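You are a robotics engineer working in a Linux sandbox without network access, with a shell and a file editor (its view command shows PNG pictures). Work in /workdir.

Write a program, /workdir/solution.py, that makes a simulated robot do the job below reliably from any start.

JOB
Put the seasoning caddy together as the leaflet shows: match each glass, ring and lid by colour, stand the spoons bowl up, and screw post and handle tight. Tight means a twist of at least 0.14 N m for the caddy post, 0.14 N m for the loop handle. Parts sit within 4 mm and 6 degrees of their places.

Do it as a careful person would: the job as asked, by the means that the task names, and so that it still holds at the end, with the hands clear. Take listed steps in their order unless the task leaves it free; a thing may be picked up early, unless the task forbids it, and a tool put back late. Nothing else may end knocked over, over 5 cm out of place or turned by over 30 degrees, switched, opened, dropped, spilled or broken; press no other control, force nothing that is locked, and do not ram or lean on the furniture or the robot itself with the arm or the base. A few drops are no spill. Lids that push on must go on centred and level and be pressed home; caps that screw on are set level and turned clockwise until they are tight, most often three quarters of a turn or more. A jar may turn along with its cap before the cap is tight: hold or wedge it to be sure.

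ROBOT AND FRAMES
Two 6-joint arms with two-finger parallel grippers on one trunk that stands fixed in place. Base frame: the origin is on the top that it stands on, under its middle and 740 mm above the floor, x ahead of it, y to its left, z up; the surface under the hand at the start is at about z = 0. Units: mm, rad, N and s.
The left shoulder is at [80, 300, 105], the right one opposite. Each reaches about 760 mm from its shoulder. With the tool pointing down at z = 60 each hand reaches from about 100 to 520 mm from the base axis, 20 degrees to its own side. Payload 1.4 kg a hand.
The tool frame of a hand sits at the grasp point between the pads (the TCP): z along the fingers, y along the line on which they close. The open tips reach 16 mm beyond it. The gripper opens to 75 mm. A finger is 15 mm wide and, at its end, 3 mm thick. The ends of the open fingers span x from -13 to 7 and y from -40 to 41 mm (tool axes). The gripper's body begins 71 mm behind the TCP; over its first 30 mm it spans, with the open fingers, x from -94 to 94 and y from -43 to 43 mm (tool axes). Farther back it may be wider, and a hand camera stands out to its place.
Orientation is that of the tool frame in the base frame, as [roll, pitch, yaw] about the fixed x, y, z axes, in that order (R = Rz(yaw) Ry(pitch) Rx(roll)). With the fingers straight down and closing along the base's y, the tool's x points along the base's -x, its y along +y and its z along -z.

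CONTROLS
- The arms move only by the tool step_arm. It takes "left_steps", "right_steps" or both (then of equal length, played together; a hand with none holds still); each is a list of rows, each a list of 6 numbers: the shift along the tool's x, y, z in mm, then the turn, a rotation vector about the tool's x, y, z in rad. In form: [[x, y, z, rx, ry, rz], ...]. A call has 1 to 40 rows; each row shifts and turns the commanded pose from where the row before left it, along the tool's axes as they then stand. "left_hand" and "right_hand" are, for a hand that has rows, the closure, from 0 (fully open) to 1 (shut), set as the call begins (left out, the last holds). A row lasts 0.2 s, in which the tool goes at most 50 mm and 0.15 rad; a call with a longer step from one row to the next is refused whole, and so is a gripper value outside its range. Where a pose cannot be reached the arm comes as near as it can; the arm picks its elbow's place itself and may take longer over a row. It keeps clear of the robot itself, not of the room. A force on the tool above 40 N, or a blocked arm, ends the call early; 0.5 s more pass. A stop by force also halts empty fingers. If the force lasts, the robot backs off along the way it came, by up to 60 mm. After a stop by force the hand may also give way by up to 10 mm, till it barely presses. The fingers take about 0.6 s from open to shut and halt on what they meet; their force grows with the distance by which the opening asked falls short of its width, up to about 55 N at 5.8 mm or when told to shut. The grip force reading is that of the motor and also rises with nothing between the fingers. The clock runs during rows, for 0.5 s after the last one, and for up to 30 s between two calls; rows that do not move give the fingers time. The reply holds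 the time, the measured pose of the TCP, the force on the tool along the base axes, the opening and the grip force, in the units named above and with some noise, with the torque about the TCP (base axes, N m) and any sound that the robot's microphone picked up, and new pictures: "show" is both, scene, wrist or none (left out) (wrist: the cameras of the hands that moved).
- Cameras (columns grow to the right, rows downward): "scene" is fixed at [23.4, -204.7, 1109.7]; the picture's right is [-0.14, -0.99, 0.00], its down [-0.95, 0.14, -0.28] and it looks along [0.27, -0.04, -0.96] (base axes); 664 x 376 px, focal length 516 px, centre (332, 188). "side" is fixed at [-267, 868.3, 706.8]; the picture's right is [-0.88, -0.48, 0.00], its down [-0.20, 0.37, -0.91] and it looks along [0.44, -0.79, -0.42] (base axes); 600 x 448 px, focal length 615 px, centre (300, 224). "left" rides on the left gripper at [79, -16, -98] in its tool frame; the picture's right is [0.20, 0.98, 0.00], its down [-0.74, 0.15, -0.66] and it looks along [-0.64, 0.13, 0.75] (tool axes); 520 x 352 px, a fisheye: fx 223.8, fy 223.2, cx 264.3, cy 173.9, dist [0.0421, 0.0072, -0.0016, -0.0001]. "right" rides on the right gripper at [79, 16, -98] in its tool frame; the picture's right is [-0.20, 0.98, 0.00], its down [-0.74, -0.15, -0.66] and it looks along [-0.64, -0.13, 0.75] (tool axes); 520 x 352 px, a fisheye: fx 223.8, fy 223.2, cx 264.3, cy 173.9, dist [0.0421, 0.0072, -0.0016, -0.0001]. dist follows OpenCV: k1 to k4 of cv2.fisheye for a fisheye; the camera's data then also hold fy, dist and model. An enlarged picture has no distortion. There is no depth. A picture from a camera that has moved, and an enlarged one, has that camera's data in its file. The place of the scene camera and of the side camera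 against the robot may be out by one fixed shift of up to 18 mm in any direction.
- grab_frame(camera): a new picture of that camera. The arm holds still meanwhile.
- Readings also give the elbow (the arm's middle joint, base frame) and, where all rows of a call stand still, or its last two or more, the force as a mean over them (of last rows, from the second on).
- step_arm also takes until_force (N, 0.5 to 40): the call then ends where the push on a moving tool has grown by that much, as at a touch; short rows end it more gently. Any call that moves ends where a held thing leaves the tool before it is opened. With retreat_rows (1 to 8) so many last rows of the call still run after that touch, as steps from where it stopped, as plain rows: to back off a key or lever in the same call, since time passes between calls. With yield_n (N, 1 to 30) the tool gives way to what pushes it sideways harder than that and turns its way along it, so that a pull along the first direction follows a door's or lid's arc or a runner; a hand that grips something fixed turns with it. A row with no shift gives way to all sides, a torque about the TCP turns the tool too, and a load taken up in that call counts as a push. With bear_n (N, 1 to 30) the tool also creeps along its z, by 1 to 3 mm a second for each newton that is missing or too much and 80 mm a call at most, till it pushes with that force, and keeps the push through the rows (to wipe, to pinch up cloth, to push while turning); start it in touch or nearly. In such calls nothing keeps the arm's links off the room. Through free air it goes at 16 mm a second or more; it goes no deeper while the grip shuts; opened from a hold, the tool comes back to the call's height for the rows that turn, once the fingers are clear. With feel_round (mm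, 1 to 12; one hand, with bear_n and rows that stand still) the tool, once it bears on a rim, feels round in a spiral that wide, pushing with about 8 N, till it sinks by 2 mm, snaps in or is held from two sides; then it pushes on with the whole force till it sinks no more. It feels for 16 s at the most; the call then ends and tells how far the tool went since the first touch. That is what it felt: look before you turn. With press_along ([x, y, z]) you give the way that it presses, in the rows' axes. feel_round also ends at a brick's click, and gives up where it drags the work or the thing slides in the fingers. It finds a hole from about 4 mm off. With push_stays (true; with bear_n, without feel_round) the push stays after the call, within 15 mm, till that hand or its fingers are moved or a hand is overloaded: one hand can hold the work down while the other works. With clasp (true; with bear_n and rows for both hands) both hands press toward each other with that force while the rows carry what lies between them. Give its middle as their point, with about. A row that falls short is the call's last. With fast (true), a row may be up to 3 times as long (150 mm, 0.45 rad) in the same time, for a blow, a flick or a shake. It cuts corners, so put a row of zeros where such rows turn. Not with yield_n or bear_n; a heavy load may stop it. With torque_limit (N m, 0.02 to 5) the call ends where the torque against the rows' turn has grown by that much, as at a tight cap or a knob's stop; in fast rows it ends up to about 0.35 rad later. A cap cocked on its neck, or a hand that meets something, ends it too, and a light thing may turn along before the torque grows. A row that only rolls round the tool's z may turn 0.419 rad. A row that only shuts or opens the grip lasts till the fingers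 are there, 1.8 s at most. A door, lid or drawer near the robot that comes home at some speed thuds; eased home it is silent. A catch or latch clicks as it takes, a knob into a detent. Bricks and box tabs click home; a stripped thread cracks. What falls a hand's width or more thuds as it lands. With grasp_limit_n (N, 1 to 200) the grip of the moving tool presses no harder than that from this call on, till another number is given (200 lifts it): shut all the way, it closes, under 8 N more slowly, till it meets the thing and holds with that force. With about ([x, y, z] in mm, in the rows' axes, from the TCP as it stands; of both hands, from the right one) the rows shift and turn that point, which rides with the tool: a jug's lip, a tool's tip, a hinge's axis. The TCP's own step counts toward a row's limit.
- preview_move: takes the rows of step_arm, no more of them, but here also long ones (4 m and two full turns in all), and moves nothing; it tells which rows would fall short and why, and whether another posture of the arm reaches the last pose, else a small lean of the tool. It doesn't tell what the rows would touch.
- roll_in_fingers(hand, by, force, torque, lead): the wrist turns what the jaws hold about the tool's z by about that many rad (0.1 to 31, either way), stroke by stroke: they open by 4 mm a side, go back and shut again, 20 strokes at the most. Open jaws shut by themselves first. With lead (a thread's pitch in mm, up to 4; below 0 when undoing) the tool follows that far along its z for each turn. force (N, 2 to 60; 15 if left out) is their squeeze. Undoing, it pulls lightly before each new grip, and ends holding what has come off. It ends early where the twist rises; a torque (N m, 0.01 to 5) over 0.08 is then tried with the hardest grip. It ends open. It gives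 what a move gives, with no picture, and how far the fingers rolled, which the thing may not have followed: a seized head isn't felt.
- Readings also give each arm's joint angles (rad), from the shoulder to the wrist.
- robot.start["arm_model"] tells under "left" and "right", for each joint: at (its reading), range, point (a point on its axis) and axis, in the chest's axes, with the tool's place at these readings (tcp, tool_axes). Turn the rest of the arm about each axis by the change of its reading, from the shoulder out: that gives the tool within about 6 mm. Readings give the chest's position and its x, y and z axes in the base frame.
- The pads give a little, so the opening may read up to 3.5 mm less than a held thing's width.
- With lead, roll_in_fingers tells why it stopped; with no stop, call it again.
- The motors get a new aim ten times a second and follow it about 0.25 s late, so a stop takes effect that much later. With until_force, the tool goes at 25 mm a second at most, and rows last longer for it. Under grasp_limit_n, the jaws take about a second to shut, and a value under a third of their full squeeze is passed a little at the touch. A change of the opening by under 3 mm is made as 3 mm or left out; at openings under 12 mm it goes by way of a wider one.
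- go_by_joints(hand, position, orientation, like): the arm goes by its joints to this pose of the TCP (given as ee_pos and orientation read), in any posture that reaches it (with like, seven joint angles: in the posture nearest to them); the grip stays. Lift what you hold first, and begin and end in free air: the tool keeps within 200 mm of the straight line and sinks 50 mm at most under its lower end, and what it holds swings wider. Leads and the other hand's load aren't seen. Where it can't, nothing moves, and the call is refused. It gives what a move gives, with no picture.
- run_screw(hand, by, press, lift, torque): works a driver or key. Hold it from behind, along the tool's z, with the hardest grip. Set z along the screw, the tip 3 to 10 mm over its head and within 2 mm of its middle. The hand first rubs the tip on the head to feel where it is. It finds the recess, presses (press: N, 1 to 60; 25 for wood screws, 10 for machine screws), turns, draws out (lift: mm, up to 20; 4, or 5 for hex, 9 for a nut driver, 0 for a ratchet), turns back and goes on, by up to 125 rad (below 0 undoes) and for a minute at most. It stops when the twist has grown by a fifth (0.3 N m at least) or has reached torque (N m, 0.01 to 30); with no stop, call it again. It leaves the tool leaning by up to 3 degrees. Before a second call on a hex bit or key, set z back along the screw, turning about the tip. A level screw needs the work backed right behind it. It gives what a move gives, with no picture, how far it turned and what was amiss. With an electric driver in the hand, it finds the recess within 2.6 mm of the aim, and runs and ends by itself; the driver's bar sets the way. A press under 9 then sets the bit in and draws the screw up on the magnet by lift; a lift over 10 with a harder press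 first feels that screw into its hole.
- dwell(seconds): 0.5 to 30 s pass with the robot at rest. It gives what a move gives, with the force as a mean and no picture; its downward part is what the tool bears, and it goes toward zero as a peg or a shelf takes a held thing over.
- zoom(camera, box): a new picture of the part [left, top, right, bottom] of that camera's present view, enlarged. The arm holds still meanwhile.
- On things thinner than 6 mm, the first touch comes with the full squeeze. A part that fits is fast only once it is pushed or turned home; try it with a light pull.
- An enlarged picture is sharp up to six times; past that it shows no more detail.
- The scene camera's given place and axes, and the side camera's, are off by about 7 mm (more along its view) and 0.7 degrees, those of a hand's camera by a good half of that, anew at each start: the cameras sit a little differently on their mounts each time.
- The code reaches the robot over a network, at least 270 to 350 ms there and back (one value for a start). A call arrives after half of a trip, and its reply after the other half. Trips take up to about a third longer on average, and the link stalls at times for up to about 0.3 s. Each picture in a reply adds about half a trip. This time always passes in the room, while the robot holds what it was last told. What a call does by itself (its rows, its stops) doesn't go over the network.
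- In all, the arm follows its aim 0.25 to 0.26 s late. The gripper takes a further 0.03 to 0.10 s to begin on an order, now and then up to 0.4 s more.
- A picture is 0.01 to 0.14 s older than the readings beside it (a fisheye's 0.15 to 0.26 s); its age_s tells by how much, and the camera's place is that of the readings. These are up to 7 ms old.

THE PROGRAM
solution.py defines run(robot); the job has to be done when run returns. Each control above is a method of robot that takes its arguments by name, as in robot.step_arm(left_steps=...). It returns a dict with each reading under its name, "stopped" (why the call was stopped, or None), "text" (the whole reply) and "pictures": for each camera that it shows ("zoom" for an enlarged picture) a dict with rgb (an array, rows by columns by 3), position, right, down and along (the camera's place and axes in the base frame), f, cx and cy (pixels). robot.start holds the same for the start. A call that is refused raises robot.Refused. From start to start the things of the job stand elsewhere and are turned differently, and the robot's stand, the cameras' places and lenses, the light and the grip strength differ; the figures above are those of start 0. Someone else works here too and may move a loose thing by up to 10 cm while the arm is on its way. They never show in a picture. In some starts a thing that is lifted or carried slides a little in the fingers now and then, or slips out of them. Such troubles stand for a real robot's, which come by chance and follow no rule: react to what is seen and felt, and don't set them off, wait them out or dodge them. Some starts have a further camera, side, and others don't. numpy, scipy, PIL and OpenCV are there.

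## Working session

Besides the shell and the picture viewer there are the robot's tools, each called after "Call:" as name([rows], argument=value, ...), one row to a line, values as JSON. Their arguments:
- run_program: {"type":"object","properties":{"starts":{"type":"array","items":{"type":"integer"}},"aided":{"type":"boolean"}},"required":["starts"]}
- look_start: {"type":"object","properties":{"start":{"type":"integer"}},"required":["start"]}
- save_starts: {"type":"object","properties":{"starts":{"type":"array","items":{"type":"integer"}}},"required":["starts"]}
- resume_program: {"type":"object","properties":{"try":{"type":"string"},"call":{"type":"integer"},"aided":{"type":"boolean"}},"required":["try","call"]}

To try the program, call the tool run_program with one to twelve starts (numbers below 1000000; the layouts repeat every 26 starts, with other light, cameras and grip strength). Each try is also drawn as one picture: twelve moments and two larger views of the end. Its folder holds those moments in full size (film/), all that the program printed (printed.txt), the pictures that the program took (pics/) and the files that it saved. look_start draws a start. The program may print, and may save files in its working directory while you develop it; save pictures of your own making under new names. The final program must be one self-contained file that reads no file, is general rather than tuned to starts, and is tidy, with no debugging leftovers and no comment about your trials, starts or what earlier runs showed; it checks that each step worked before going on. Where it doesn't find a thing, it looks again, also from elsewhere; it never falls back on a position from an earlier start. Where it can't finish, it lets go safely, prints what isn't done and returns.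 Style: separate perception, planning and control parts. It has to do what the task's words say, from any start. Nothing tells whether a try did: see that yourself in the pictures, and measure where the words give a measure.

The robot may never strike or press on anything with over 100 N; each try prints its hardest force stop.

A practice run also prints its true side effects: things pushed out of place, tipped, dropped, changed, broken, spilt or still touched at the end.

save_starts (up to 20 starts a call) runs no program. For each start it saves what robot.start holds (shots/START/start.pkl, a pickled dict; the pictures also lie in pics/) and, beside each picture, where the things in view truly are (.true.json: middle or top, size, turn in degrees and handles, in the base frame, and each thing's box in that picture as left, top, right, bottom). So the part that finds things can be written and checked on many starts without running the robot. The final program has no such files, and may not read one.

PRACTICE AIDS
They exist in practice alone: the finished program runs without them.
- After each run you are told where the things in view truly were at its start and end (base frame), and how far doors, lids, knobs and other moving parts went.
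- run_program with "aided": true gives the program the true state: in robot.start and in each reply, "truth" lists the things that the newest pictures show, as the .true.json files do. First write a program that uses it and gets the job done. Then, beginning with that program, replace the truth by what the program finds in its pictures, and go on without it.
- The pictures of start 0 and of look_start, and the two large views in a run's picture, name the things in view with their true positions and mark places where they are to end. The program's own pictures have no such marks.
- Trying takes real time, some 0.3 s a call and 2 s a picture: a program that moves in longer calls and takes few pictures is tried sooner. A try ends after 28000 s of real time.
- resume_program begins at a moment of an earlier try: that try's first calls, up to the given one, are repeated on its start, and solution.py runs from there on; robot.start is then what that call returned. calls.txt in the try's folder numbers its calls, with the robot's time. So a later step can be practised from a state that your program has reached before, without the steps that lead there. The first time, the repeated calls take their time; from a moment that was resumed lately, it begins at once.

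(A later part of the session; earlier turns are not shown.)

```bash
cd /workdir && cat src/40_world.py
```

```text
# ======================================================================================
# Perception: the joint estimate of things, arms and cameras
# ======================================================================================

def spread(across, up=None, slant=0.0, yaw=None):
    """Covariance of a pose from its scatter sideways, along z, in slant and about z."""
    up, yaw = across if up is None else up, slant if yaw is None else yaw
    return np.diag(np.square([across, across, up, slant, slant, yaw]) + 1e-10)


def resting(thing, pose, across, up, slant, yaw):
    """Covariance of a pose on the table from its scatter in the table's own directions."""
    carry = adjoint(inverse(pose) @ shift(*apply(pose, thing.shape.centre)))
    return carry @ spread(across, up, slant, yaw * bool(thing.yaw_range or is_lying(pose))) @ carry.T


def read_pose(reply, hand):
    pose = shift(*reply[f"{hand}_ee_pos"])
    pose[:3, :3] = Rotation.from_euler("xyz", reply[f"{hand}_orientation"]).as_matrix()
    return pose


def picture_pose(picture):
    pose = shift(*picture["position"])
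    axes = np.array([picture["right"], picture["down"], picture["along"]], float).T
    pose[:3, :3] = Rotation.from_matrix(axes).as_matrix()
    return pose


class Body:
    """Anything with an uncertain pose relative to a parent (None: the base frame)."""

    def __init__(self, name, shape=None, parent=None, local=np.eye(4)):
        self.name, self.shape, self.parent, self.local = name, shape, parent, local
        self.slot = None

    @property
    def pose(self):
        return self.local if self.parent is None else self.parent.pose @ self.local

    def sensitivity(self, size):
        """How the pose, in its own axes, depends on the errors of the whole estimate."""
        matrix = np.zeros((6, size))
        if self.parent is not None:
            matrix = adjoint(inverse(self.local)) @ self.parent.sensitivity(size)
        if self.slot is not None:
            matrix[:, self.slot] += np.eye(6)
        return matrix

    def correct(self, error):
        self.local = self.local @ twist(error)


class Tool:
    """A hand's true pose: its reading, corrected for joint offsets and for sag under weight."""

    OFFSET_SPREAD = np.array([1.5, 1.8, 2.0, 1.8, 1.5, 1.5]) * DEG
    SAG_SPREAD = np.array([0.01, 0.2, 0.35, 0.7, 0.6, 0.6]) * DEG

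    def __init__(self, hand, reading):
        self.kinematics, self.reading = KINEMATICS[hand], reading
        self.errors, self.payload, self.slot = np.zeros(12), 0.0, None
        self.joints_at_last_look = self.kinematics.joints(reading)

    def _deviation(self, joints):
        return self.errors[:6] + self.errors[6:] * self.kinematics.weight_torques(joints, self.payload)

    @property
    def pose(self):
        joints = self.kinematics.joints(self.reading)
        return self.kinematics.tool(joints + self._deviation(joints))

    def reading_for(self, pose):
        """What the arm reads when the tool truly is at this pose."""
        joints = self.kinematics.joints(pose)
        return self.kinematics.tool(joints - self._deviation(joints - self._deviation(joints)))

    def sensitivity(self, size):
        joints = self.kinematics.joints(self.reading)
        points, directions, tool = self.kinematics.axes(joints + self._deviation(joints))
        jacobian = np.c_[np.cross(directions, tool[:3, 3] - points) @ tool[:3, :3],
                         directions @ tool[:3, :3]].T
        matrix = np.zeros((6, size))
        matrix[:, self.slot] = np.c_[
            jacobian, jacobian * self.kinematics.weight_torques(joints, self.payload)]
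        return matrix

    def correct(self, error):
        self.errors = self.errors + error


class Estimate:
    """Extended Kalman filter over the errors of all tools, cameras and things."""

    def __init__(self):
        self.members, self.covariance = [], np.zeros((0, 0))

    def add(self, member, covariance):
        size = len(self.covariance)
        member.slot = slice(size, size + len(covariance))
        self.covariance = np.pad(self.covariance, (0, len(covariance)))
        self.covariance[member.slot, member.slot] = covariance
        self.members.append(member)
        return member

    def loosen(self, member, covariance):
        self.covariance[member.slot, member.slot] += covariance

    def put(self, body, parent, local, covariance):
        """Forgets what was known of a body's pose and starts anew."""
        body.parent, body.local = parent, local
        self.covariance[body.slot, :] = self.covariance[:, body.slot] = 0
        self.loosen(body, covariance)

    def hand_over(self, body, parent):
        """Lets a body ride on another parent from now on, where it is."""
        local, matrix = self.relative(body, parent)
        change = np.eye(len(self.covariance))
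        change[body.slot] = matrix
        self.covariance = change @ self.covariance @ change.T
        body.parent, body.local = parent, local

    def relative(self, body, other):
        """A body's pose in the axes of another, and how it depends on the errors."""
        size = len(self.covariance)
        if other is None:
            return body.pose, body.sensitivity(size)
        pose = inverse(other.pose) @ body.pose
        return pose, body.sensitivity(size) - adjoint(inverse(pose)) @ other.sensitivity(size)

    def expect(self, body, other):
        """A body's pose as a camera should see it, and its covariance, which allows for the
        flaws of the models."""
        pose, matrix = self.relative(body, other)
        sight, distance = np.r_[inverse(pose)[:3, 3], 0, 0, 0], norm(pose[:3, 3])
        flaws = 0.003**2 * np.outer(sight, sight) + spread(0.0007 * distance,
                                                           slant=0.001 * DEG * distance)
        return pose, matrix @ self.covariance @ matrix.T + flaws

    def _weigh(self, body, other, fit, covariance):
        """Best step from the expected pose, its covariance, and how likely the fit was."""
        offset = step_between(self.relative(body, other)[0], fit.pose)
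        pull = fit.pull + fit.information @ offset
        after = np.linalg.inv(np.linalg.inv(covariance) + fit.information)
        volume = np.linalg.slogdet(np.eye(6) + covariance @ fit.information)[1]
        return after @ pull, after, 0.5 * (pull @ after @ pull - volume)

    def likelihood(self, body, other, fit, extra):
        """Log-likelihood of a fit if the relative pose were less certain by extra."""
        return self._weigh(body, other, fit, self.expect(body, other)[1] + extra)[2]

    def take_in(self, body, other, fit):
        expected, covariance = self.expect(body, other)
        step, after, _ = self._weigh(body, other, fit, covariance)
        gain = self.covariance @ self.relative(body, other)[1].T @ np.linalg.inv(covariance)
        errors = gain @ step
        for member in self.members:
            member.correct(errors[member.slot])
        self.covariance = self.covariance - gain @ (covariance - after) @ gain.T
        self.covariance = (self.covariance + self.covariance.T) / 2


ON_TABLE = spread(1.0, 0.0, 0.0, 1.5 * DEG)
IN_HOLE = spread(0.3, 0.3, 0.6 * DEG, 2 * DEG)


class Thing(Body):
    """A thing of the job. yaw_range spans the turns about z in which it is sought (0: it is
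    round), quality is the least share of its edges that counts as seeing it, and lying is its
    slant when it has fallen over.

    found tells that it has a place, sure that nothing speaks against that place, dropped that it
    may have fallen, and play how it can shift on its parent when it is disturbed. ruled_out are
    places where a close look did not show it."""

    def __init__(self, name, shape, yaw_range=0.0, mass=0.0, quality=0.45, lying=None):
        super().__init__(name, shape)
        self.yaw_range, self.mass, self.quality, self.lying = yaw_range, mass, quality, lying
        self.found, self.sure, self.dropped, self.play, self.ruled_out = False, False, False, ON_TABLE, []

    @property
    def held(self):
        return isinstance(self.parent, Tool)

    @property
    def middle(self):
        return apply(self.pose, self.shape.centre)

    def chain(self):
        """This thing and all things that it rests on."""
        return [self] + (self.parent.chain() if isinstance(self.parent, Thing) else [])

    def lying_pose(self):
        """Its pose when it lies on the table, with its middle over the origin."""
        pose = turn("x", self.lying) @ shift(*-self.shape.centre)
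        return shift(z=-apply(pose, self.shape.points)[:, 2].min()) @ pose

    def both_ways(self, pose):
        """A pose and, if the thing lies in it, the same with its ends swapped."""
        middle = shift(*apply(pose, self.shape.centre))
        return [pose, middle @ turn("z", math.pi) @ inverse(middle) @ pose][:1 + is_lying(pose)]

    def rest_poses(self):
        """The ways in which it may be found on the table."""
        yaws = np.arange(-self.yaw_range / 2, self.yaw_range / 2 + 1e-3, 10 * DEG)
        poses = list(turn("z", yaw_of(self.pose) + yaws))
        if self.lying and self.dropped:
            poses += list(turn("z", np.arange(36) * 10 * DEG) @ self.lying_pose())
        return poses

    def landing(self, pose, supports):
        """A pose brought to the height of what is beneath, and the covariance that is left
        where this is uneven."""
        points = apply(pose, self.shape.points)
        heights = ground_heights(supports, points)
        pose = shift(z=heights.mean() - points[:, 2].min()) @ pose if supports else pose
        uneven = min(heights.std(), 12.0) + 0.7 * is_lying(pose)
        return pose, resting(self, pose, 0.3 * uneven, uneven, 1.2 * uneven / self.shape.radius, 0.0)


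class World:
    """Looks with the cameras and keeps the estimate of where everything is."""

    WORK_AREA, STRAY = ((30, 640), (-760, 580)), 220
    DISTURBANCES = ((0.0, 0.0), (1.5, -4.0), (6.0, -8.0))

    def __init__(self, robot):
        self.robot, self.estimate = robot, Estimate()
        self.tools, self.cameras, self.mounts, self.lenses, self.tones = {}, {}, {}, {}, {}
        self.openings = {hand: robot.start[f"{hand}_opening"] for hand in HANDS}
        for name in (*HANDS, "scene"):
            picture = robot.start["pictures"][name]
            self.lenses[name], self.tones[name] = Lens.of(picture), table_tone(picture["rgb"])
            if name == "scene":
                camera = Body(name, None, None, picture_pose(picture))
                self.cameras[name] = self.estimate.add(camera, spread(14, 18, 0.7 * DEG))
                continue
            tool = self.tools[name] = self.estimate.add(
                Tool(name, read_pose(robot.start, name)),
                np.diag(np.r_[Tool.OFFSET_SPREAD, Tool.SAG_SPREAD]**2))
            self.mounts[name] = inverse(tool.reading) @ picture_pose(picture)
            self.cameras[name] = self.estimate.add(Body(name, None, tool, self.mounts[name]),
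                                                   spread(3.5, slant=0.35 * DEG))
        self.things, self.clutter = [], 0.0
        self.enlargement = int(np.clip(round(
            self.cameras["scene"].pose[2, 3] / self.lenses["scene"].focal[0] / 1.1), 2, 4))
        self.foot = self._new("foot", FOOT)
        self.frame = self._new("ring frame", FRAME, 2 * math.pi, 0.1)
        self.rack = self._new("spoon rack", RACK, math.pi)
        self.stand = self._new("stand", STAND, math.pi)
        self.leaflet = self._new("leaflet", LEAFLET, 120 * DEG, quality=0.3)
        self.lids = {name: self._new(f"{name} lid", lid_shape(colour), 0, 0.02, 0.42)
                     for name, colour in COLOURS.items()}
        self.glasses = {name: self._new(f"{name} glass", glass_shape(colour), 0, 0.2, 0.35, 88 * DEG)
                        for name, colour in COLOURS.items()}
        self.post = self._new("post", POST, 0, 0.1, 0.4, 90 * DEG)
        self.handle = self._new("loop handle", HANDLE, math.pi, 0.06, 0.4, 97 * DEG)
        self.spoons = [self._new(f"spoon {k + 1}", SPOON, math.pi, 0.01, 0.35, 90 * DEG)
                       for k in range(4)]
        self.small_parts = [self.post, self.handle, *self.spoons]

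    def _new(self, *details, **more):
        self.things.append(self.estimate.add(Thing(*details, **more), spread(0)))
        return self.things[-1]

    def put(self, thing, parent, local, covariance, play):
        self.estimate.put(thing, parent, local, covariance)
        thing.play, thing.found, thing.sure = play, True, True

    # ---- pictures ---------------------------------------------------------------------

    def _view(self, name, picture):
        if name in HANDS:
            tool = self.tools[name]
            tool.reading = picture_pose(picture) @ inverse(self.mounts[name])
            joints = tool.kinematics.joints(tool.reading)
            travel = np.minimum(np.abs(joints - tool.joints_at_last_look), 1.0)
            tool.joints_at_last_look = joints
            drift = (0.025 * DEG)**2 + (0.15 * DEG)**2 * travel
            self.estimate.loosen(tool, np.diag(np.r_[drift, np.zeros(6)]))
        return View(picture["rgb"], Lens.of(picture), table_tone(picture["rgb"], self.tones[name]),
                    self.cameras[name].pose[2, :3])

    def wide_view(self, hand):
        return self._view(hand, self.robot.grab_frame(camera=hand)["pictures"][hand])

    def close_view(self, hand, bodies):
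        """An enlarged picture that takes in the bodies wherever they may well be."""
        lens, pixels = self.lenses[hand], []
        for body in bodies:
            pose, covariance = self.estimate.expect(body, self.cameras[hand])
            slack = 10 + 2.5 * math.sqrt(np.trace(covariance[:3, :3]))
            points = apply(pose, body.shape.points)
            pixels += [lens.project(points + slack * np.array(way)) for way in
                       ((1, 0, 0), (-1, 0, 0), (0, 1, 0), (0, -1, 0))]
        pixels = np.clip(np.vstack(pixels), 0, lens.size)
        middle = (pixels.min(axis=0) + pixels.max(axis=0)) / 2
        half = np.clip(np.ptp(pixels, axis=0).max() / 2, 85, 150)
        middle = np.clip(middle, half, lens.size - half)
        area = [int(value) for value in (*(middle - half), *(middle + half))]
        return self._view(hand, self.robot.zoom(camera=hand, box=area)["pictures"]["zoom"])

    def scene_view(self):
        """The scene camera's picture, made sharper over the work area by enlarged tiles."""
        picture = self.robot.grab_frame(camera="scene")["pictures"]["scene"]
        lens, camera, factor = Lens.of(picture), self.cameras["scene"].pose, self.enlargement
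        mosaic = cv2.resize(picture["rgb"], None, fx=factor, fy=factor, interpolation=cv2.INTER_CUBIC)
        sharp = Lens(lens.focal * factor, lens.centre * factor, lens.size * factor)
        pixels = lens.project(apply(inverse(camera), grid(*self.WORK_AREA, 30.0)))
        pixels, tile = pixels[lens.shows(pixels)], lens.size // factor
        origin = pixels.min(axis=0).astype(int) if len(pixels) else 0
        for cell in np.unique((pixels - origin) // tile, axis=0):
            corner = np.minimum(origin + cell * tile, lens.size - tile)
            zoom = self.robot.zoom(camera="scene", box=[int(v) for v in (*corner, *(corner + tile))])
            paste_tile(mosaic, sharp, zoom["pictures"]["zoom"])
        return View(mosaic, sharp, table_tone(picture["rgb"]), camera[2, :3])

    def _scene(self, name, things):
        """The things and what the camera sees of the robot, as (shape, pose in camera axes) pairs."""
        to_camera = inverse(self.cameras[name].pose)
        others = [(thing.shape, to_camera @ thing.pose) for thing in things if thing.found]
        if name in HANDS:
            tool = inverse(self.cameras[name].local)
            return others + [(fingers_shape(self.openings[name]), tool), (PALM, tool)]
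        return others + [(link, to_camera) for hand in HANDS for link in arm_shapes(hand, self.tools[hand].pose)]

    # ---- measuring --------------------------------------------------------------------

    def calibrate_camera(self, hand):
        """Finds how the hand's camera sits on its mount from the outline of the fingers."""
        camera = self.cameras[hand]
        fingers = Body("fingers", fingers_shape(self.openings[hand]), self.tools[hand])
        view = self.close_view(hand, [fingers])
        pose, covariance = self.estimate.expect(fingers, camera)
        fit = fit_shape(view, fingers.shape, pose, covariance, [(PALM, pose)])
        if fit.quality > 0.3:
            self.estimate.take_in(fingers, camera, fit)
        return fit.quality > 0.3

    def _disturbance(self, name, view, thing):
        """What may have shifted since it was last seen, each with its play, and the covariance
        that a disturbance of that size adds to the view of a thing."""
        matrix = self.estimate.relative(thing, self.cameras[name])[1]
        loose = [(member, member.play) for member in thing.chain()]
        if name in HANDS and thing.chain()[-1].parent is not self.tools[name]:
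            loose.append((self.tools[name], np.diag([(0.06 * DEG)**2] * 6 + [0] * 6)))
        loose = [(member, play) for member, play in loose if member not in view.settled]
        return loose, sum(matrix[:, m.slot] @ play @ matrix[:, m.slot].T for m, play in loose)

    def measure(self, name, view, thing):
        """Fits a thing near where it is expected; tells whether it is there, or None if that
        place is out of sight."""
        camera = self.cameras[name]
        others = self._scene(name, [other for other in self.things if other is not thing])
        pose, covariance = self.estimate.expect(thing, camera)
        loose, extra = self._disturbance(name, view, thing)
        fit = fit_shape(view, thing.shape, pose, covariance + 0.8**2 * extra, others)
        if fit.information is None:
            return None
        if loose and fit.quality < thing.quality + 0.25:
            wider = fit_shape(view, thing.shape, pose, covariance + 5**2 * extra, others)
            fit = wider if wider.quality > fit.quality + 0.05 else fit
        if fit.quality < thing.quality:
            return False
        size = max(self.DISTURBANCES, key=lambda case: case[1] + self.estimate.likelihood(
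            thing, camera, fit, case[0]**2 * extra))[0]
        for member, play in loose:
            self.estimate.loosen(member, size**2 * play)
            view.settled.add(member)
        self.estimate.take_in(thing, camera, fit)
        thing.sure = True
        return True

    def look(self, hand, *things):
        """Takes one picture and tells for each thing whether it is where it was expected."""
        view = self.close_view(hand, things)
        return [self.measure(hand, view, thing) for thing in things]

    def _best_match(self, name, view, thing, area):
        """The best fit of a thing within an area, its rough pose and the covariance of its resting
        there; None unless edges, colours and surroundings all speak for it."""
        camera = self.cameras[name].pose
        known = [other for other in self.things if other.sure and thing not in other.chain()]
        others = self._scene(name, known)
        supports = [(other.shape, other.pose) for other in known if thing.dropped and not other.held]
        fresh = view.without(others, self.clutter if name == "scene" and thing in self.small_parts else 0.0)
        places = colour_candidates(fresh, camera, thing.shape, thing.rest_poses(), area, supports)
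        best, best_score = None, 0.0
        for place in (way for place in itertools.islice(places, 4) for way in thing.both_ways(place)):
            place, unrest = thing.landing(place, supports)
            pose, middle = inverse(camera) @ place, apply(place, thing.shape.centre)
            if name in HANDS:
                pixels = view.lens.project(apply(pose, thing.shape.points))
                unfit = norm(pose[:3, 3]) > 550 or not view.lens.shows(pixels).all()
            else:
                unfit = any(norm(middle - old) < 20 for old in thing.ruled_out)
            if unfit:
                continue
            sight = np.r_[inverse(pose)[:3, 3] * 0.008, 0, 0, 0]
            covariance = unrest + np.outer(sight, sight) + resting(
                thing, place, max(5, thing.shape.radius / 10), 1, 0.5 * DEG, 7 * DEG)
            fit = fit_shape(view, thing.shape, pose, covariance, others)
            colour = colour_agreement(fresh, thing.shape, fit.pose, others)
            around = background_agreement(view, thing.shape, fit.pose, others)
            overlap = min(shape.distance(apply(inverse(other) @ fit.pose, thing.shape.points)).min()
                          for shape, other in others)
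            score = fit.quality + min(colour, 0.5) + 0.5 * around
            if (min(fit.quality, around) > thing.quality and colour > 0.2 and score > best_score
                    and (overlap > -6 or supports)):
                best, best_score = (fit, place, unrest), score
            if best_score > 1.6 and not thing.dropped:
                break
        return best

    def search(self, name, view, thing):
        """Seeks a thing: round its last place, if it has one, and then anywhere."""
        near = thing.pose[:2, 3:] + [-self.STRAY, self.STRAY]
        match = (thing.found and self._best_match(name, view, thing, near)
                 or self._best_match(name, view, thing, self.WORK_AREA))
        if match:
            fit, place, unrest = match
            play = resting(thing, place, 1.0, 0.3, 0.5 * DEG, 1.5 * DEG) if is_lying(place) else ON_TABLE
            self.put(thing, None, place, unrest + resting(thing, place, 60, 0.15, 0.1 * DEG, 0.5), play)
            self.estimate.take_in(thing, self.cameras[name], fit)
            self.estimate.loosen(thing, 0.5 * unrest + 4 * play * thing.dropped)
            if thing is self.frame.parent:
                self.estimate.loosen(self.frame, spread(0, yaw=12 * DEG))
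        return bool(match)

    def identify(self, hand, thing):
        """Looks for a thing on its holder or, if it is loose, seeks it afresh with this hand's camera."""
        if thing.parent is not None:
            return bool(self.look(hand, *thing.chain()[::-1])[-1])
        view = self.close_view(hand, [thing])
        return (self.search(hand, view, thing) or self.measure(hand, view, thing)
                or self.search(hand, self.wide_view(hand), thing))

    def rule_out(self, thing):
        """A thing is not where it was thought to be."""
        thing.ruled_out.append(thing.middle)
        self.estimate.hand_over(thing, None)
        thing.sure, thing.dropped = False, True

    def missing(self):
        return [thing for thing in self.things if not thing.sure and not thing.held]

    def seek(self, name, view):
        """Searches a picture for all that is missing, unless it may yet be on its holder.
        The small parts come on their holders."""
        for thing in self.missing():
            if thing.parent is None and (thing.found or thing not in self.small_parts):
                self.search(name, view, thing)
        if self.stand.found and not self.post.found:
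            far = math.copysign(STAND_PLACE, self.stand.pose[0, 0])
            for thing, place in ((self.post, -far), (self.handle, far)):
                self.put(thing, self.stand, shift(place, 0, STAND_TOP) @ turn("z", math.pi / 2),
                         spread(2.5, 0.4, 0.3 * DEG, 3 * DEG if thing.yaw_range else 0), ON_TABLE)
        if self.rack.found and not self.spoons[0].found:
            for spoon, place in zip(self.spoons, RACK_HOLES):
                self.put(spoon, self.rack, shift(place, 0, RACK_FLOOR) @ turn("z", math.pi / 2),
                         spread(1.5, 0.4, 3 * DEG, 6 * DEG), IN_HOLE)

    def survey(self, name="scene"):
        """Checks all that stands on the table in a camera's view, and seeks what is missing."""
        first = not any(thing.found for thing in self.things)
        view = self.scene_view() if name == "scene" else self.wide_view(name)
        for thing in self.things:
            if thing.sure and thing.parent is None and self.measure(name, view, thing) is False:
                thing.sure = name in HANDS
        self.seek(name, view)
        if first:
            rest = view.without(self._scene(name, self.things)).maps[MIRROR]
            self.clutter = cv2.dilate(cv2.erode(rest, np.ones((9, 9))), np.ones((19, 19)))

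    # ---- gripping and letting go ------------------------------------------------------

    def gripped(self, hand, thing, grip):
        """The fingers have shut on a thing: it is now midway between them and, in a square grip,
        along their pads."""
        tool = self.tools[hand]
        local = inverse(tool.pose) @ thing.pose
        pinch = apply(local, grip.point)
        if grip.square:
            axis = unit(local[:3, 2] * [1, 0, 1])
            axes = np.c_[np.cross([0, 1, 0], axis), [0, 1, 0], axis]
            yaw = yaw_of(axes.T @ local[:3, :3])
            yaw -= wrap(yaw, math.pi / 2) * (grip.along is not None)
            local[:3, :3] = axes @ turn("z", yaw)[:3, :3]
        local[:3, 3] += pinch * [1, 0, 1] - apply(local, grip.point)
        carry, loose = adjoint(inverse(local) @ shift(*pinch * [1, 0, 1])), 1 if grip.square else 4
        known, play = (carry @ np.diag(np.square(scatter)) @ carry.T + spread(0, yaw=yaw * bool(thing.yaw_range))
                       for scatter, yaw in (([0.8, 0.3, 0.8, 0.5 * loose * DEG, 1.5 * DEG, 0], 1.5 * DEG),
                                            ([0.8, 0.1, 1.2, 0.3 * loose * DEG, 1.5 * DEG, 0], 0.5 * DEG)))
        self.put(thing, tool, local, known, play)
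        tool.payload, thing.ruled_out = thing.mass, []

    def let_go(self, hand, thing, seat):
        """The fingers have opened: the thing is expected to have settled into its seat."""
        self.estimate.hand_over(thing, seat.base)
        if seat.base is None:
            thing.play, thing.dropped = spread(1.0, slant=1.5 * DEG), True
            self.estimate.loosen(thing, thing.play)
        else:
            proud = np.clip(thing.local[2, 3] - seat.place[2], 0, THREAD_START) * seat.threaded
            self.put(thing, seat.base, shift(*seat.place) @ shift(z=proud) @ turn("z", yaw_of(thing.local)),
                     2 * seat.play, seat.play)
        self.tools[hand].payload = 0.0

    @staticmethod
    def secured(thing):
        """A thing has been seen in its seat: it may still turn there, but hardly shift."""
        thing.play = np.diag(np.diag(thing.play) * [0.1, 0.1, 0.1, 0.1, 0.1, 1.0])

    def lose(self, hand, thing, seat):
        """A thing has slipped out of the fingers: into its seat, if it was over it, or onto the table."""
        x, y = thing.pose[:2, 3]
        over_seat = seat is not None and norm(seat.position[:2] - [x, y]) < 10
        local = (shift(*seat.place) @ turn("z", yaw_of(thing.pose) - yaw_of(seat.base.pose)) if over_seat
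                 else shift(x, y) @ turn("z", yaw_of(thing.pose)))
        self.put(thing, seat.base if over_seat else None, local,
                 spread(2.0, 3.0, 3 * DEG, 10 * DEG * bool(thing.yaw_range)),
                 seat.play if over_seat else ON_TABLE)
        self.tools[hand].payload, thing.sure, thing.dropped = 0.0, False, True

    def screwed(self, thing, angle):
        """A thing on a thread has been turned clockwise by this angle."""
        thing.local = thing.local @ shift(z=-THREAD_PITCH * angle / (2 * math.pi)) @ turn("z", -angle)
        self.estimate.loosen(thing, spread(0.1, 0.3, 0.1 * DEG, 4 * DEG * bool(thing.yaw_range)))
        self.estimate.loosen(self.foot, spread(0.5, 0))
        self.estimate.loosen(self.frame, spread(0, yaw=0.5 * DEG))
```

```bash
cd /workdir && sed -n 1,330p src/50_plan.py
```

```text
# ======================================================================================
# Planning: clearance, grasps and routes
# ======================================================================================

JOINT_MARGIN = 2.5 * DEG


def column(*steps):
    """A stack of cylinders, each given by its radius and the height of its top."""
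    bottoms = [0] + [top for _, top in steps]
    corners = [corner for (radius, top), bottom in zip(steps, bottoms)
               for corner in ((radius, bottom), (radius, top))]
    return Lathe([(*corner, HAND) for corner in [(0, 0), *corners, (0, bottoms[-1])]])


# The room that the robot keeps free round its trunk and round the base of each arm.
ROBOT_PARTS = [(Shape(column((58, 60), (35, 600))), np.eye(4))] + [
    (Shape(column((69, 118), (42, 220)), box(64, 224, 63, HAND)), shift(3) @ shift(*arm.base[:2]))
    for arm in KINEMATICS.values()]


def hand_spheres(opening):
    """Centres (tool axes) and radii of spheres that fill the fingers, palm, wrist and camera."""
    spheres, table = [], np.array(FINGER[::-1], float)
    for z in (14.5, 10, 5, -1, -8, -16, -25, -34, -43, -52):
        near, far, thick, thin = (np.interp(z, table[:, 0], values) for values in table.T[1:])
        for share in np.linspace(0, 1, 2 + int((near - far) / 11)):
            radius = (thick + share * (thin - thick)) / 2
            x = near - radius + share * (far - near + 2 * radius)
            spheres += [(x, side * (opening / 2 + radius), z, radius) for side in (-1, 1)]
    spheres += [(x, y, -79, 12) for x in np.linspace(-83, -3, 6) for y in np.linspace(-32, 32, 5)]
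    spheres += [(x, y, -62, 9) for x in np.linspace(-84, -2, 6)
                for y in np.linspace(-1, 1, 4) * max(opening / 2 + 16, 23)]
    spheres += [(-44, 0, z, 36) for z in (-105, -135, -165)] + [(-82, 0, -98, 20)]
    spheres += [(x, 0, -112, 14) for x in (5, 25, 45, 62)] + [(85, y, -105, 21) for y in (-16, 16)]
    spheres = np.array(spheres, float)
    return spheres[:, :3], spheres[:, 3]


def gaps(centres, radii, obstacles, enough=40.0):
    """For each row of spheres, the least gap to the obstacles, up to enough."""
    gap = np.full(centres.shape[:-1], enough)
    radii = np.broadcast_to(radii, gap.shape)
    for shape, pose in obstacles:
        near = norm(centres - apply(pose, shape.centre)) < shape.radius + radii + enough
        if near.any():
            distance = shape.distance(apply(inverse(pose), centres[near])) - radii[near]
            gap[near] = np.minimum(gap[near], distance)
    return gap.min(axis=-1)


def heading_of(tool):
    return np.arctan2(-tool[..., 0, 1], tool[..., 1, 1])


def tilt_of(tool):
    return np.arctan2(-tool[..., 2, 0], -tool[..., 2, 2])


def grip_pose(place, heading, tilt):
    """Tool pose that has the finger ends at a place."""
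    return shift(*place) @ attitude(heading, tilt) @ shift(*-GRIP_POINT)


@dataclass
class Grip:
    """A way to take a part: at which of its points, how wide it is there, and, unless it is
    round, along which direction of its own the hand heads. Only in a square grip does the
    part's axis lie along the pads. lift keeps the fingertips off the table, and barred is a range
    of tilts against the axis at which the fingers would shut on a wider piece of the part."""
    point: tuple
    width: float
    along: tuple = None
    penalty: float = 0.0
    square: bool = True
    lift: float = 0.0
    barred: tuple = (0.0, 0.0)

    @property
    def pick_opening(self):
        return min(75.0, self.width + 22)

    @property
    def release_opening(self):
        return min(75.0, self.width + 9)

    def place(self, pose):
        """Where the finger ends go for a part at this pose."""
        return apply(pose, self.point) + [0, 0, self.lift]

    def overhang(self, part, pose):
        """How far a part at this pose stands up between the fingers."""
        return apply(pose, part.shape.points)[:, 2].max() - self.place(pose)[2]

    def headings(self, pose):
        """The two headings that suit a part at this pose, or None if all do."""
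        if self.along is None:
            return None
        return bearing_of(pose[:3, :3] @ self.along) + np.array([0, math.pi])


@dataclass
class Seat:
    """Where a part belongs: its place on a base (None: the table), how deep it goes in, its play
    there, what to look at to find the place, and how closely the part has to be lined up with it.
    It is pushed home with a force or let go for the last of the way, the drop."""
    base: Thing
    place: tuple
    depth: float
    play: np.ndarray
    landmarks: tuple
    tolerance: float = 0.9
    push: float = 5.0
    drop: float = 0.0
    threaded: bool = False
    attitude: np.ndarray = None

    @property
    def position(self):
        return np.array(self.place, float) if self.base is None else apply(self.base.pose, self.place)

    def pose(self, spin=0.0, height=0.0):
        """The part's pose on the seat, turned and raised; without an attitude it is upright."""
        rest = np.eye(4) if self.attitude is None else self.attitude
        return shift(*self.position + [0, 0, height]) @ turn("z", spin) @ rest

    def holds(self, part):
        """Whether the part has been seen to sit here; on a thread it may yet stand proud."""
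        offset = part.pose[:3, 3] - self.position
        return (part.sure and part.parent is self.base and norm(offset[:2]) < 3.5
                and -4.0 < offset[2] < 2.5 + THREAD_START * self.threaded
                and slant_of(part.pose) < 5.5 * DEG)

    def spin_cost(self, spin):
        return 8 * wrap(spin)**2 * (self.attitude is not None)

    def lifts(self):
        """Heights over the seat through which the hand has to bring the part straight down."""
        return np.linspace(self.drop, max(self.depth + 10, self.drop + 30), 4)


@dataclass
class Pick:
    """How one hand is to take a part."""
    hand: str
    grip: Grip
    heading: float
    tilt: float
    cost: float = 0.0


@dataclass
class Swing:
    """The range of headings through which a hand can turn a part, clockwise from first to last,
    and how it can come down on the part and rise from it."""
    tilt: float
    first: float
    last: float
    entry: Pick


@dataclass
class Step:
    """One part to fit: where it goes, how hard it is gripped, and how, standing or lying.
    tried holds the picks so far, and offers counts the tries at the seat since the last pick."""
    part: Thing
    seat: Seat
    squeeze: float
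    standing: list
    lying: list = None
    tried: list = field(default_factory=list)
    offers: int = 0
    done: bool = False

    def grips(self, pose):
        return self.lying if self.lying and is_lying(pose) else self.standing


OWN_X, OWN_Y, OWN_Z = np.eye(3)
GLASS_GRIPS = (
    [Grip((0, 0, 58), 54)],
    [Grip((0, 0, height), 53.5, OWN_Z, abs(height - 46) / 8) for height in (46, 58, 34, 22)])
POST_GRIPS = (
    [Grip((0, 0, 32), 22), Grip((0, 0, 44), 22, penalty=3.0)],
    [Grip((0, 0, height), 22, OWN_Z, abs(height - 32) / 5) for height in (32, 42, 22, 12)]
    + [Grip((0, 0, 32), POST_TOP, OWN_X, 3.0, square=False)])
HANDLE_GRIPS = (
    [Grip((0, 0, 41), 58, OWN_Y), Grip((0, 0, 41), 9, OWN_X, 1.0)],
    [Grip((0, 0, LOOP_CENTRE), 58, OWN_Z, lift=1.5)]
    + [Grip(apply(shift(z=LOOP_CENTRE) @ wire, 24.4 * OWN_Z), 9.5, wire[:3, 0], square=False, lift=1.5)
       for wire in turn("y", np.arange(-2, 3) * 45 * DEG)])
SPOON_GRIPS = (
    [Grip((0, 0, 65), 8.7, turn("z", askew * DEG)[:3, 0], (askew / 25)**2)
     for askew in (0, -18, 18, -34, 34)],
    [Grip((0, 0, height), 8.7, OWN_Z, (52 - height) / 8, lift=4.7, barred=(-20 * DEG, 52 * DEG))
     for height in (52, 36, 20)])


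def leaflet_steps(world):
    """The steps in the leaflet's order. Of like parts, those go first that have to go farthest
    from the arm beside them, so that the hand need not reach over the others."""
    foot, frame, post = world.foot, world.frame, world.post
    caddy = (frame, foot)

    def nearness(part, place):
        base = KINEMATICS["right" if part.pose[1, 3] < 0 else "left"].base[:2]
        return -norm(foot.pose[:2, 3] + frame.pose[:2, :2] @ place - base)

    def in_turn(parts):
        return sorted(RINGS, key=lambda colour: nearness(parts[colour], RINGS[colour]))

    seat = Seat(foot, (0, 0, FOOT_TOP), STUD_TOP - FOOT_TOP, spread(0.2, 0, 0, 2 * DEG), (foot,),
                attitude=turn("z", yaw_of(frame.pose)))
    yield Step(frame, seat, 45, [Grip((0, 0, 43.5), 27)])

    seat = Seat(foot, (0, 0, FOOT_TOP + HUB_TOP), 12, spread(0.2, 0.6, 0.3 * DEG, 0), caddy,
                threaded=True)
    yield Step(post, seat, 45, *POST_GRIPS)

    for colour in in_turn(world.glasses):
        seat = Seat(frame, (*RINGS[colour], 0), RING_TOP, spread(0.6, 0), caddy, tolerance=1.2)
        yield Step(world.glasses[colour], seat, 35, *GLASS_GRIPS)

    for colour in in_turn(world.lids):
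        glass = world.glasses[colour]
        seat = Seat(glass, (0, 0, GLASS_TOP - PLUG_DEPTH), PLUG_DEPTH, spread(0.3, 0.6, 0.6 * DEG, 0),
                    (*caddy, glass), push=10)
        yield Step(world.lids[colour], seat, 30, [Grip((0, 0, 22), 19)])

    seat = Seat(post, (0, 0, POST_SHOULDER), 12, spread(0.2, 0.6, 0.6 * DEG, 3 * DEG), (*caddy, post),
                threaded=True)
    yield Step(world.handle, seat, 45, *HANDLE_GRIPS)

    for spoon, tube in zip(sorted(world.spoons, key=lambda spoon: -norm(spoon.pose[:2, 3])),
                           sorted(TUBES, key=lambda tube: nearness(world.rack, tube))):
        seat = Seat(frame, (*tube, TUBE_FLOOR), TUBE_TOP - TUBE_FLOOR,
                    spread(0.4, 0.4, 1.2 * DEG, 8 * DEG), (*world.lids.values(), *caddy), drop=20)
        yield Step(spoon, seat, 25, *SPOON_GRIPS)


class Planner:
    """Judges tool poses by reach and clearance in the world as it is estimated."""

    TILT_STEP = 5 * DEG
    TILTS = np.arange(-11, 19) * TILT_STEP
    SPINS = np.arange(-36, 36) * 5 * DEG
    RADII = ((0, 800), (0, 420), (0, 330), (230, 800), (0, 240))

    def __init__(self, world):
        self.world = world

    def obstacles(self, *without):
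        """All that stands about, apart from things in a hand."""
        return [(thing.shape, thing.pose) for thing in self.world.things
                if thing.found and thing not in without and thing.chain()[-1].parent is None]

    def joints(self, hand, poses):
        """Joint angles as the arm would read them."""
        return KINEMATICS[hand].joints(poses) - self.world.tools[hand].errors[:6]

    def reach(self, hand, poses):
        return KINEMATICS[hand].margin(self.joints(hand, poses))

    def within_limits(self, hand, poses):
        """The poses, with the wrist swung out and drawn in as far as the limits demand."""
        kinematics = KINEMATICS[hand]
        joints = kinematics.limited(kinematics.tool(self.joints(hand, poses)), 0.8 * JOINT_MARGIN)
        return kinematics.tool(joints + self.world.tools[hand].errors[:6])

    def clearance(self, hand, poses, opening, obstacles, load=None):
        """Least gap of hand, forearm and load (a thing in the hand) at each of the tool poses.
        The robot keeps clear of itself by its readings, so that gap is reckoned from these too."""
        kinematics = KINEMATICS[hand]
        centres, radii = hand_spheres(opening)
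        may_touch_table = 10.0 * (centres[:, 2] > 0)
        if load is not None:
            centres = np.vstack([centres, apply(load.local, load.shape.points[::2])])
        radii = np.r_[radii, np.full(len(centres) - len(radii), 2.0), [42] * 5]

        def spheres(joints):
            links = kinematics.links(joints)
            elbow, wrist, knuckle = (links[k][..., :3, 3] for k in (2, 3, 4))
            arm = [wrist + share * (elbow - wrist) for share in (0, 0.2, 0.4)]
            arm += [(knuckle + wrist) / 2, knuckle + 45 * links[3][..., :3, 0]]
            return np.concatenate([apply(links[-1], centres), np.stack(arm, axis=-2)], axis=-2)

        true, read = spheres(kinematics.joints(poses)), spheres(self.joints(hand, poses))
        table = true[..., 2] - radii + np.pad(may_touch_table, (0, len(radii) - len(may_touch_table)))
        own = np.minimum(gaps(read, radii, ROBOT_PARTS, 22.0), gaps(true, radii, ROBOT_PARTS, 16.0) + 6)
        return np.min([table.min(axis=-1), gaps(true, radii, obstacles), 2 * own - 2], axis=0)

    def costs(self, hand, poses, opening, lifts, obstacles, own=(), lenient=False):
        """Cost of each tool pose, from which the hand has to rise by the lifts and should be able
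        to rise farther. own are the obstacles that the open fingers may pass closely."""
        margin, grace = (0.3 * JOINT_MARGIN, 2.0) if lenient else (JOINT_MARGIN, 0.0)
        raised = shift(z=np.reshape(lifts, (-1,) + (1,) * (poses.ndim - 2))) @ poses
        reach = self.reach(hand, raised).min(axis=0)
        usable, gap = reach > margin, np.full(reach.shape, np.inf)
        for level in raised:
            if usable.any():
                here = self.clearance(hand, level[usable], opening, obstacles) + grace
                gap[usable] = np.minimum(here, gap[usable])
                usable &= gap > 1.0
        if own and usable.any():
            centres, radii = hand_spheres(opening + 30)
            gap[usable] = np.minimum(gap[usable], gaps(apply(poses[usable], centres), radii, own) + 4)
        roll, tilt = self.joints(hand, poses)[..., 5], tilt_of(poses)
        cramped = np.maximum(margin - self.reach(hand, shift(z=45) @ raised[-1]), 0)
        cost = (30 / np.maximum(gap, 0.1) + 8 * DEG / np.maximum(reach, 1e-3) + 12 * cramped
                + 0.5 * roll**2 + 4 * (tilt - 15 * DEG)**2 + 40 * np.maximum(tilt - 50 * DEG, 0)**2)
        return np.where(usable & (gap > 1.0), cost, np.inf)

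    def headings(self, hand, place):
        return KINEMATICS[hand].bearing(place) + np.arange(-11, 12) * 10 * DEG

    def stances(self, hand, place, headings, *details):
        """Cost of each tilt (rows) and heading (columns) for having the finger ends at a place."""
        return self.costs(hand, grip_pose(place, headings[None], self.TILTS[:, None]), *details)

    # ---- picking and placing ----------------------------------------------------------

    def pick(self, step, pose, seat, tried=(), lenient=False):
        """The best way to take a part at this pose so that the same hand can bring it to a seat,
        or None. Ways that were tried before are shunned."""
        part, goal, best = step.part, seat.pose(), None
        obstacles, righting = self.obstacles(part), slant_of(pose) - slant_of(goal)
        grips = [grip for grip in step.grips(pose) if grip.square or abs(righting) < 30 * DEG]
        for hand, grip in itertools.product(HANDS, grips):
```

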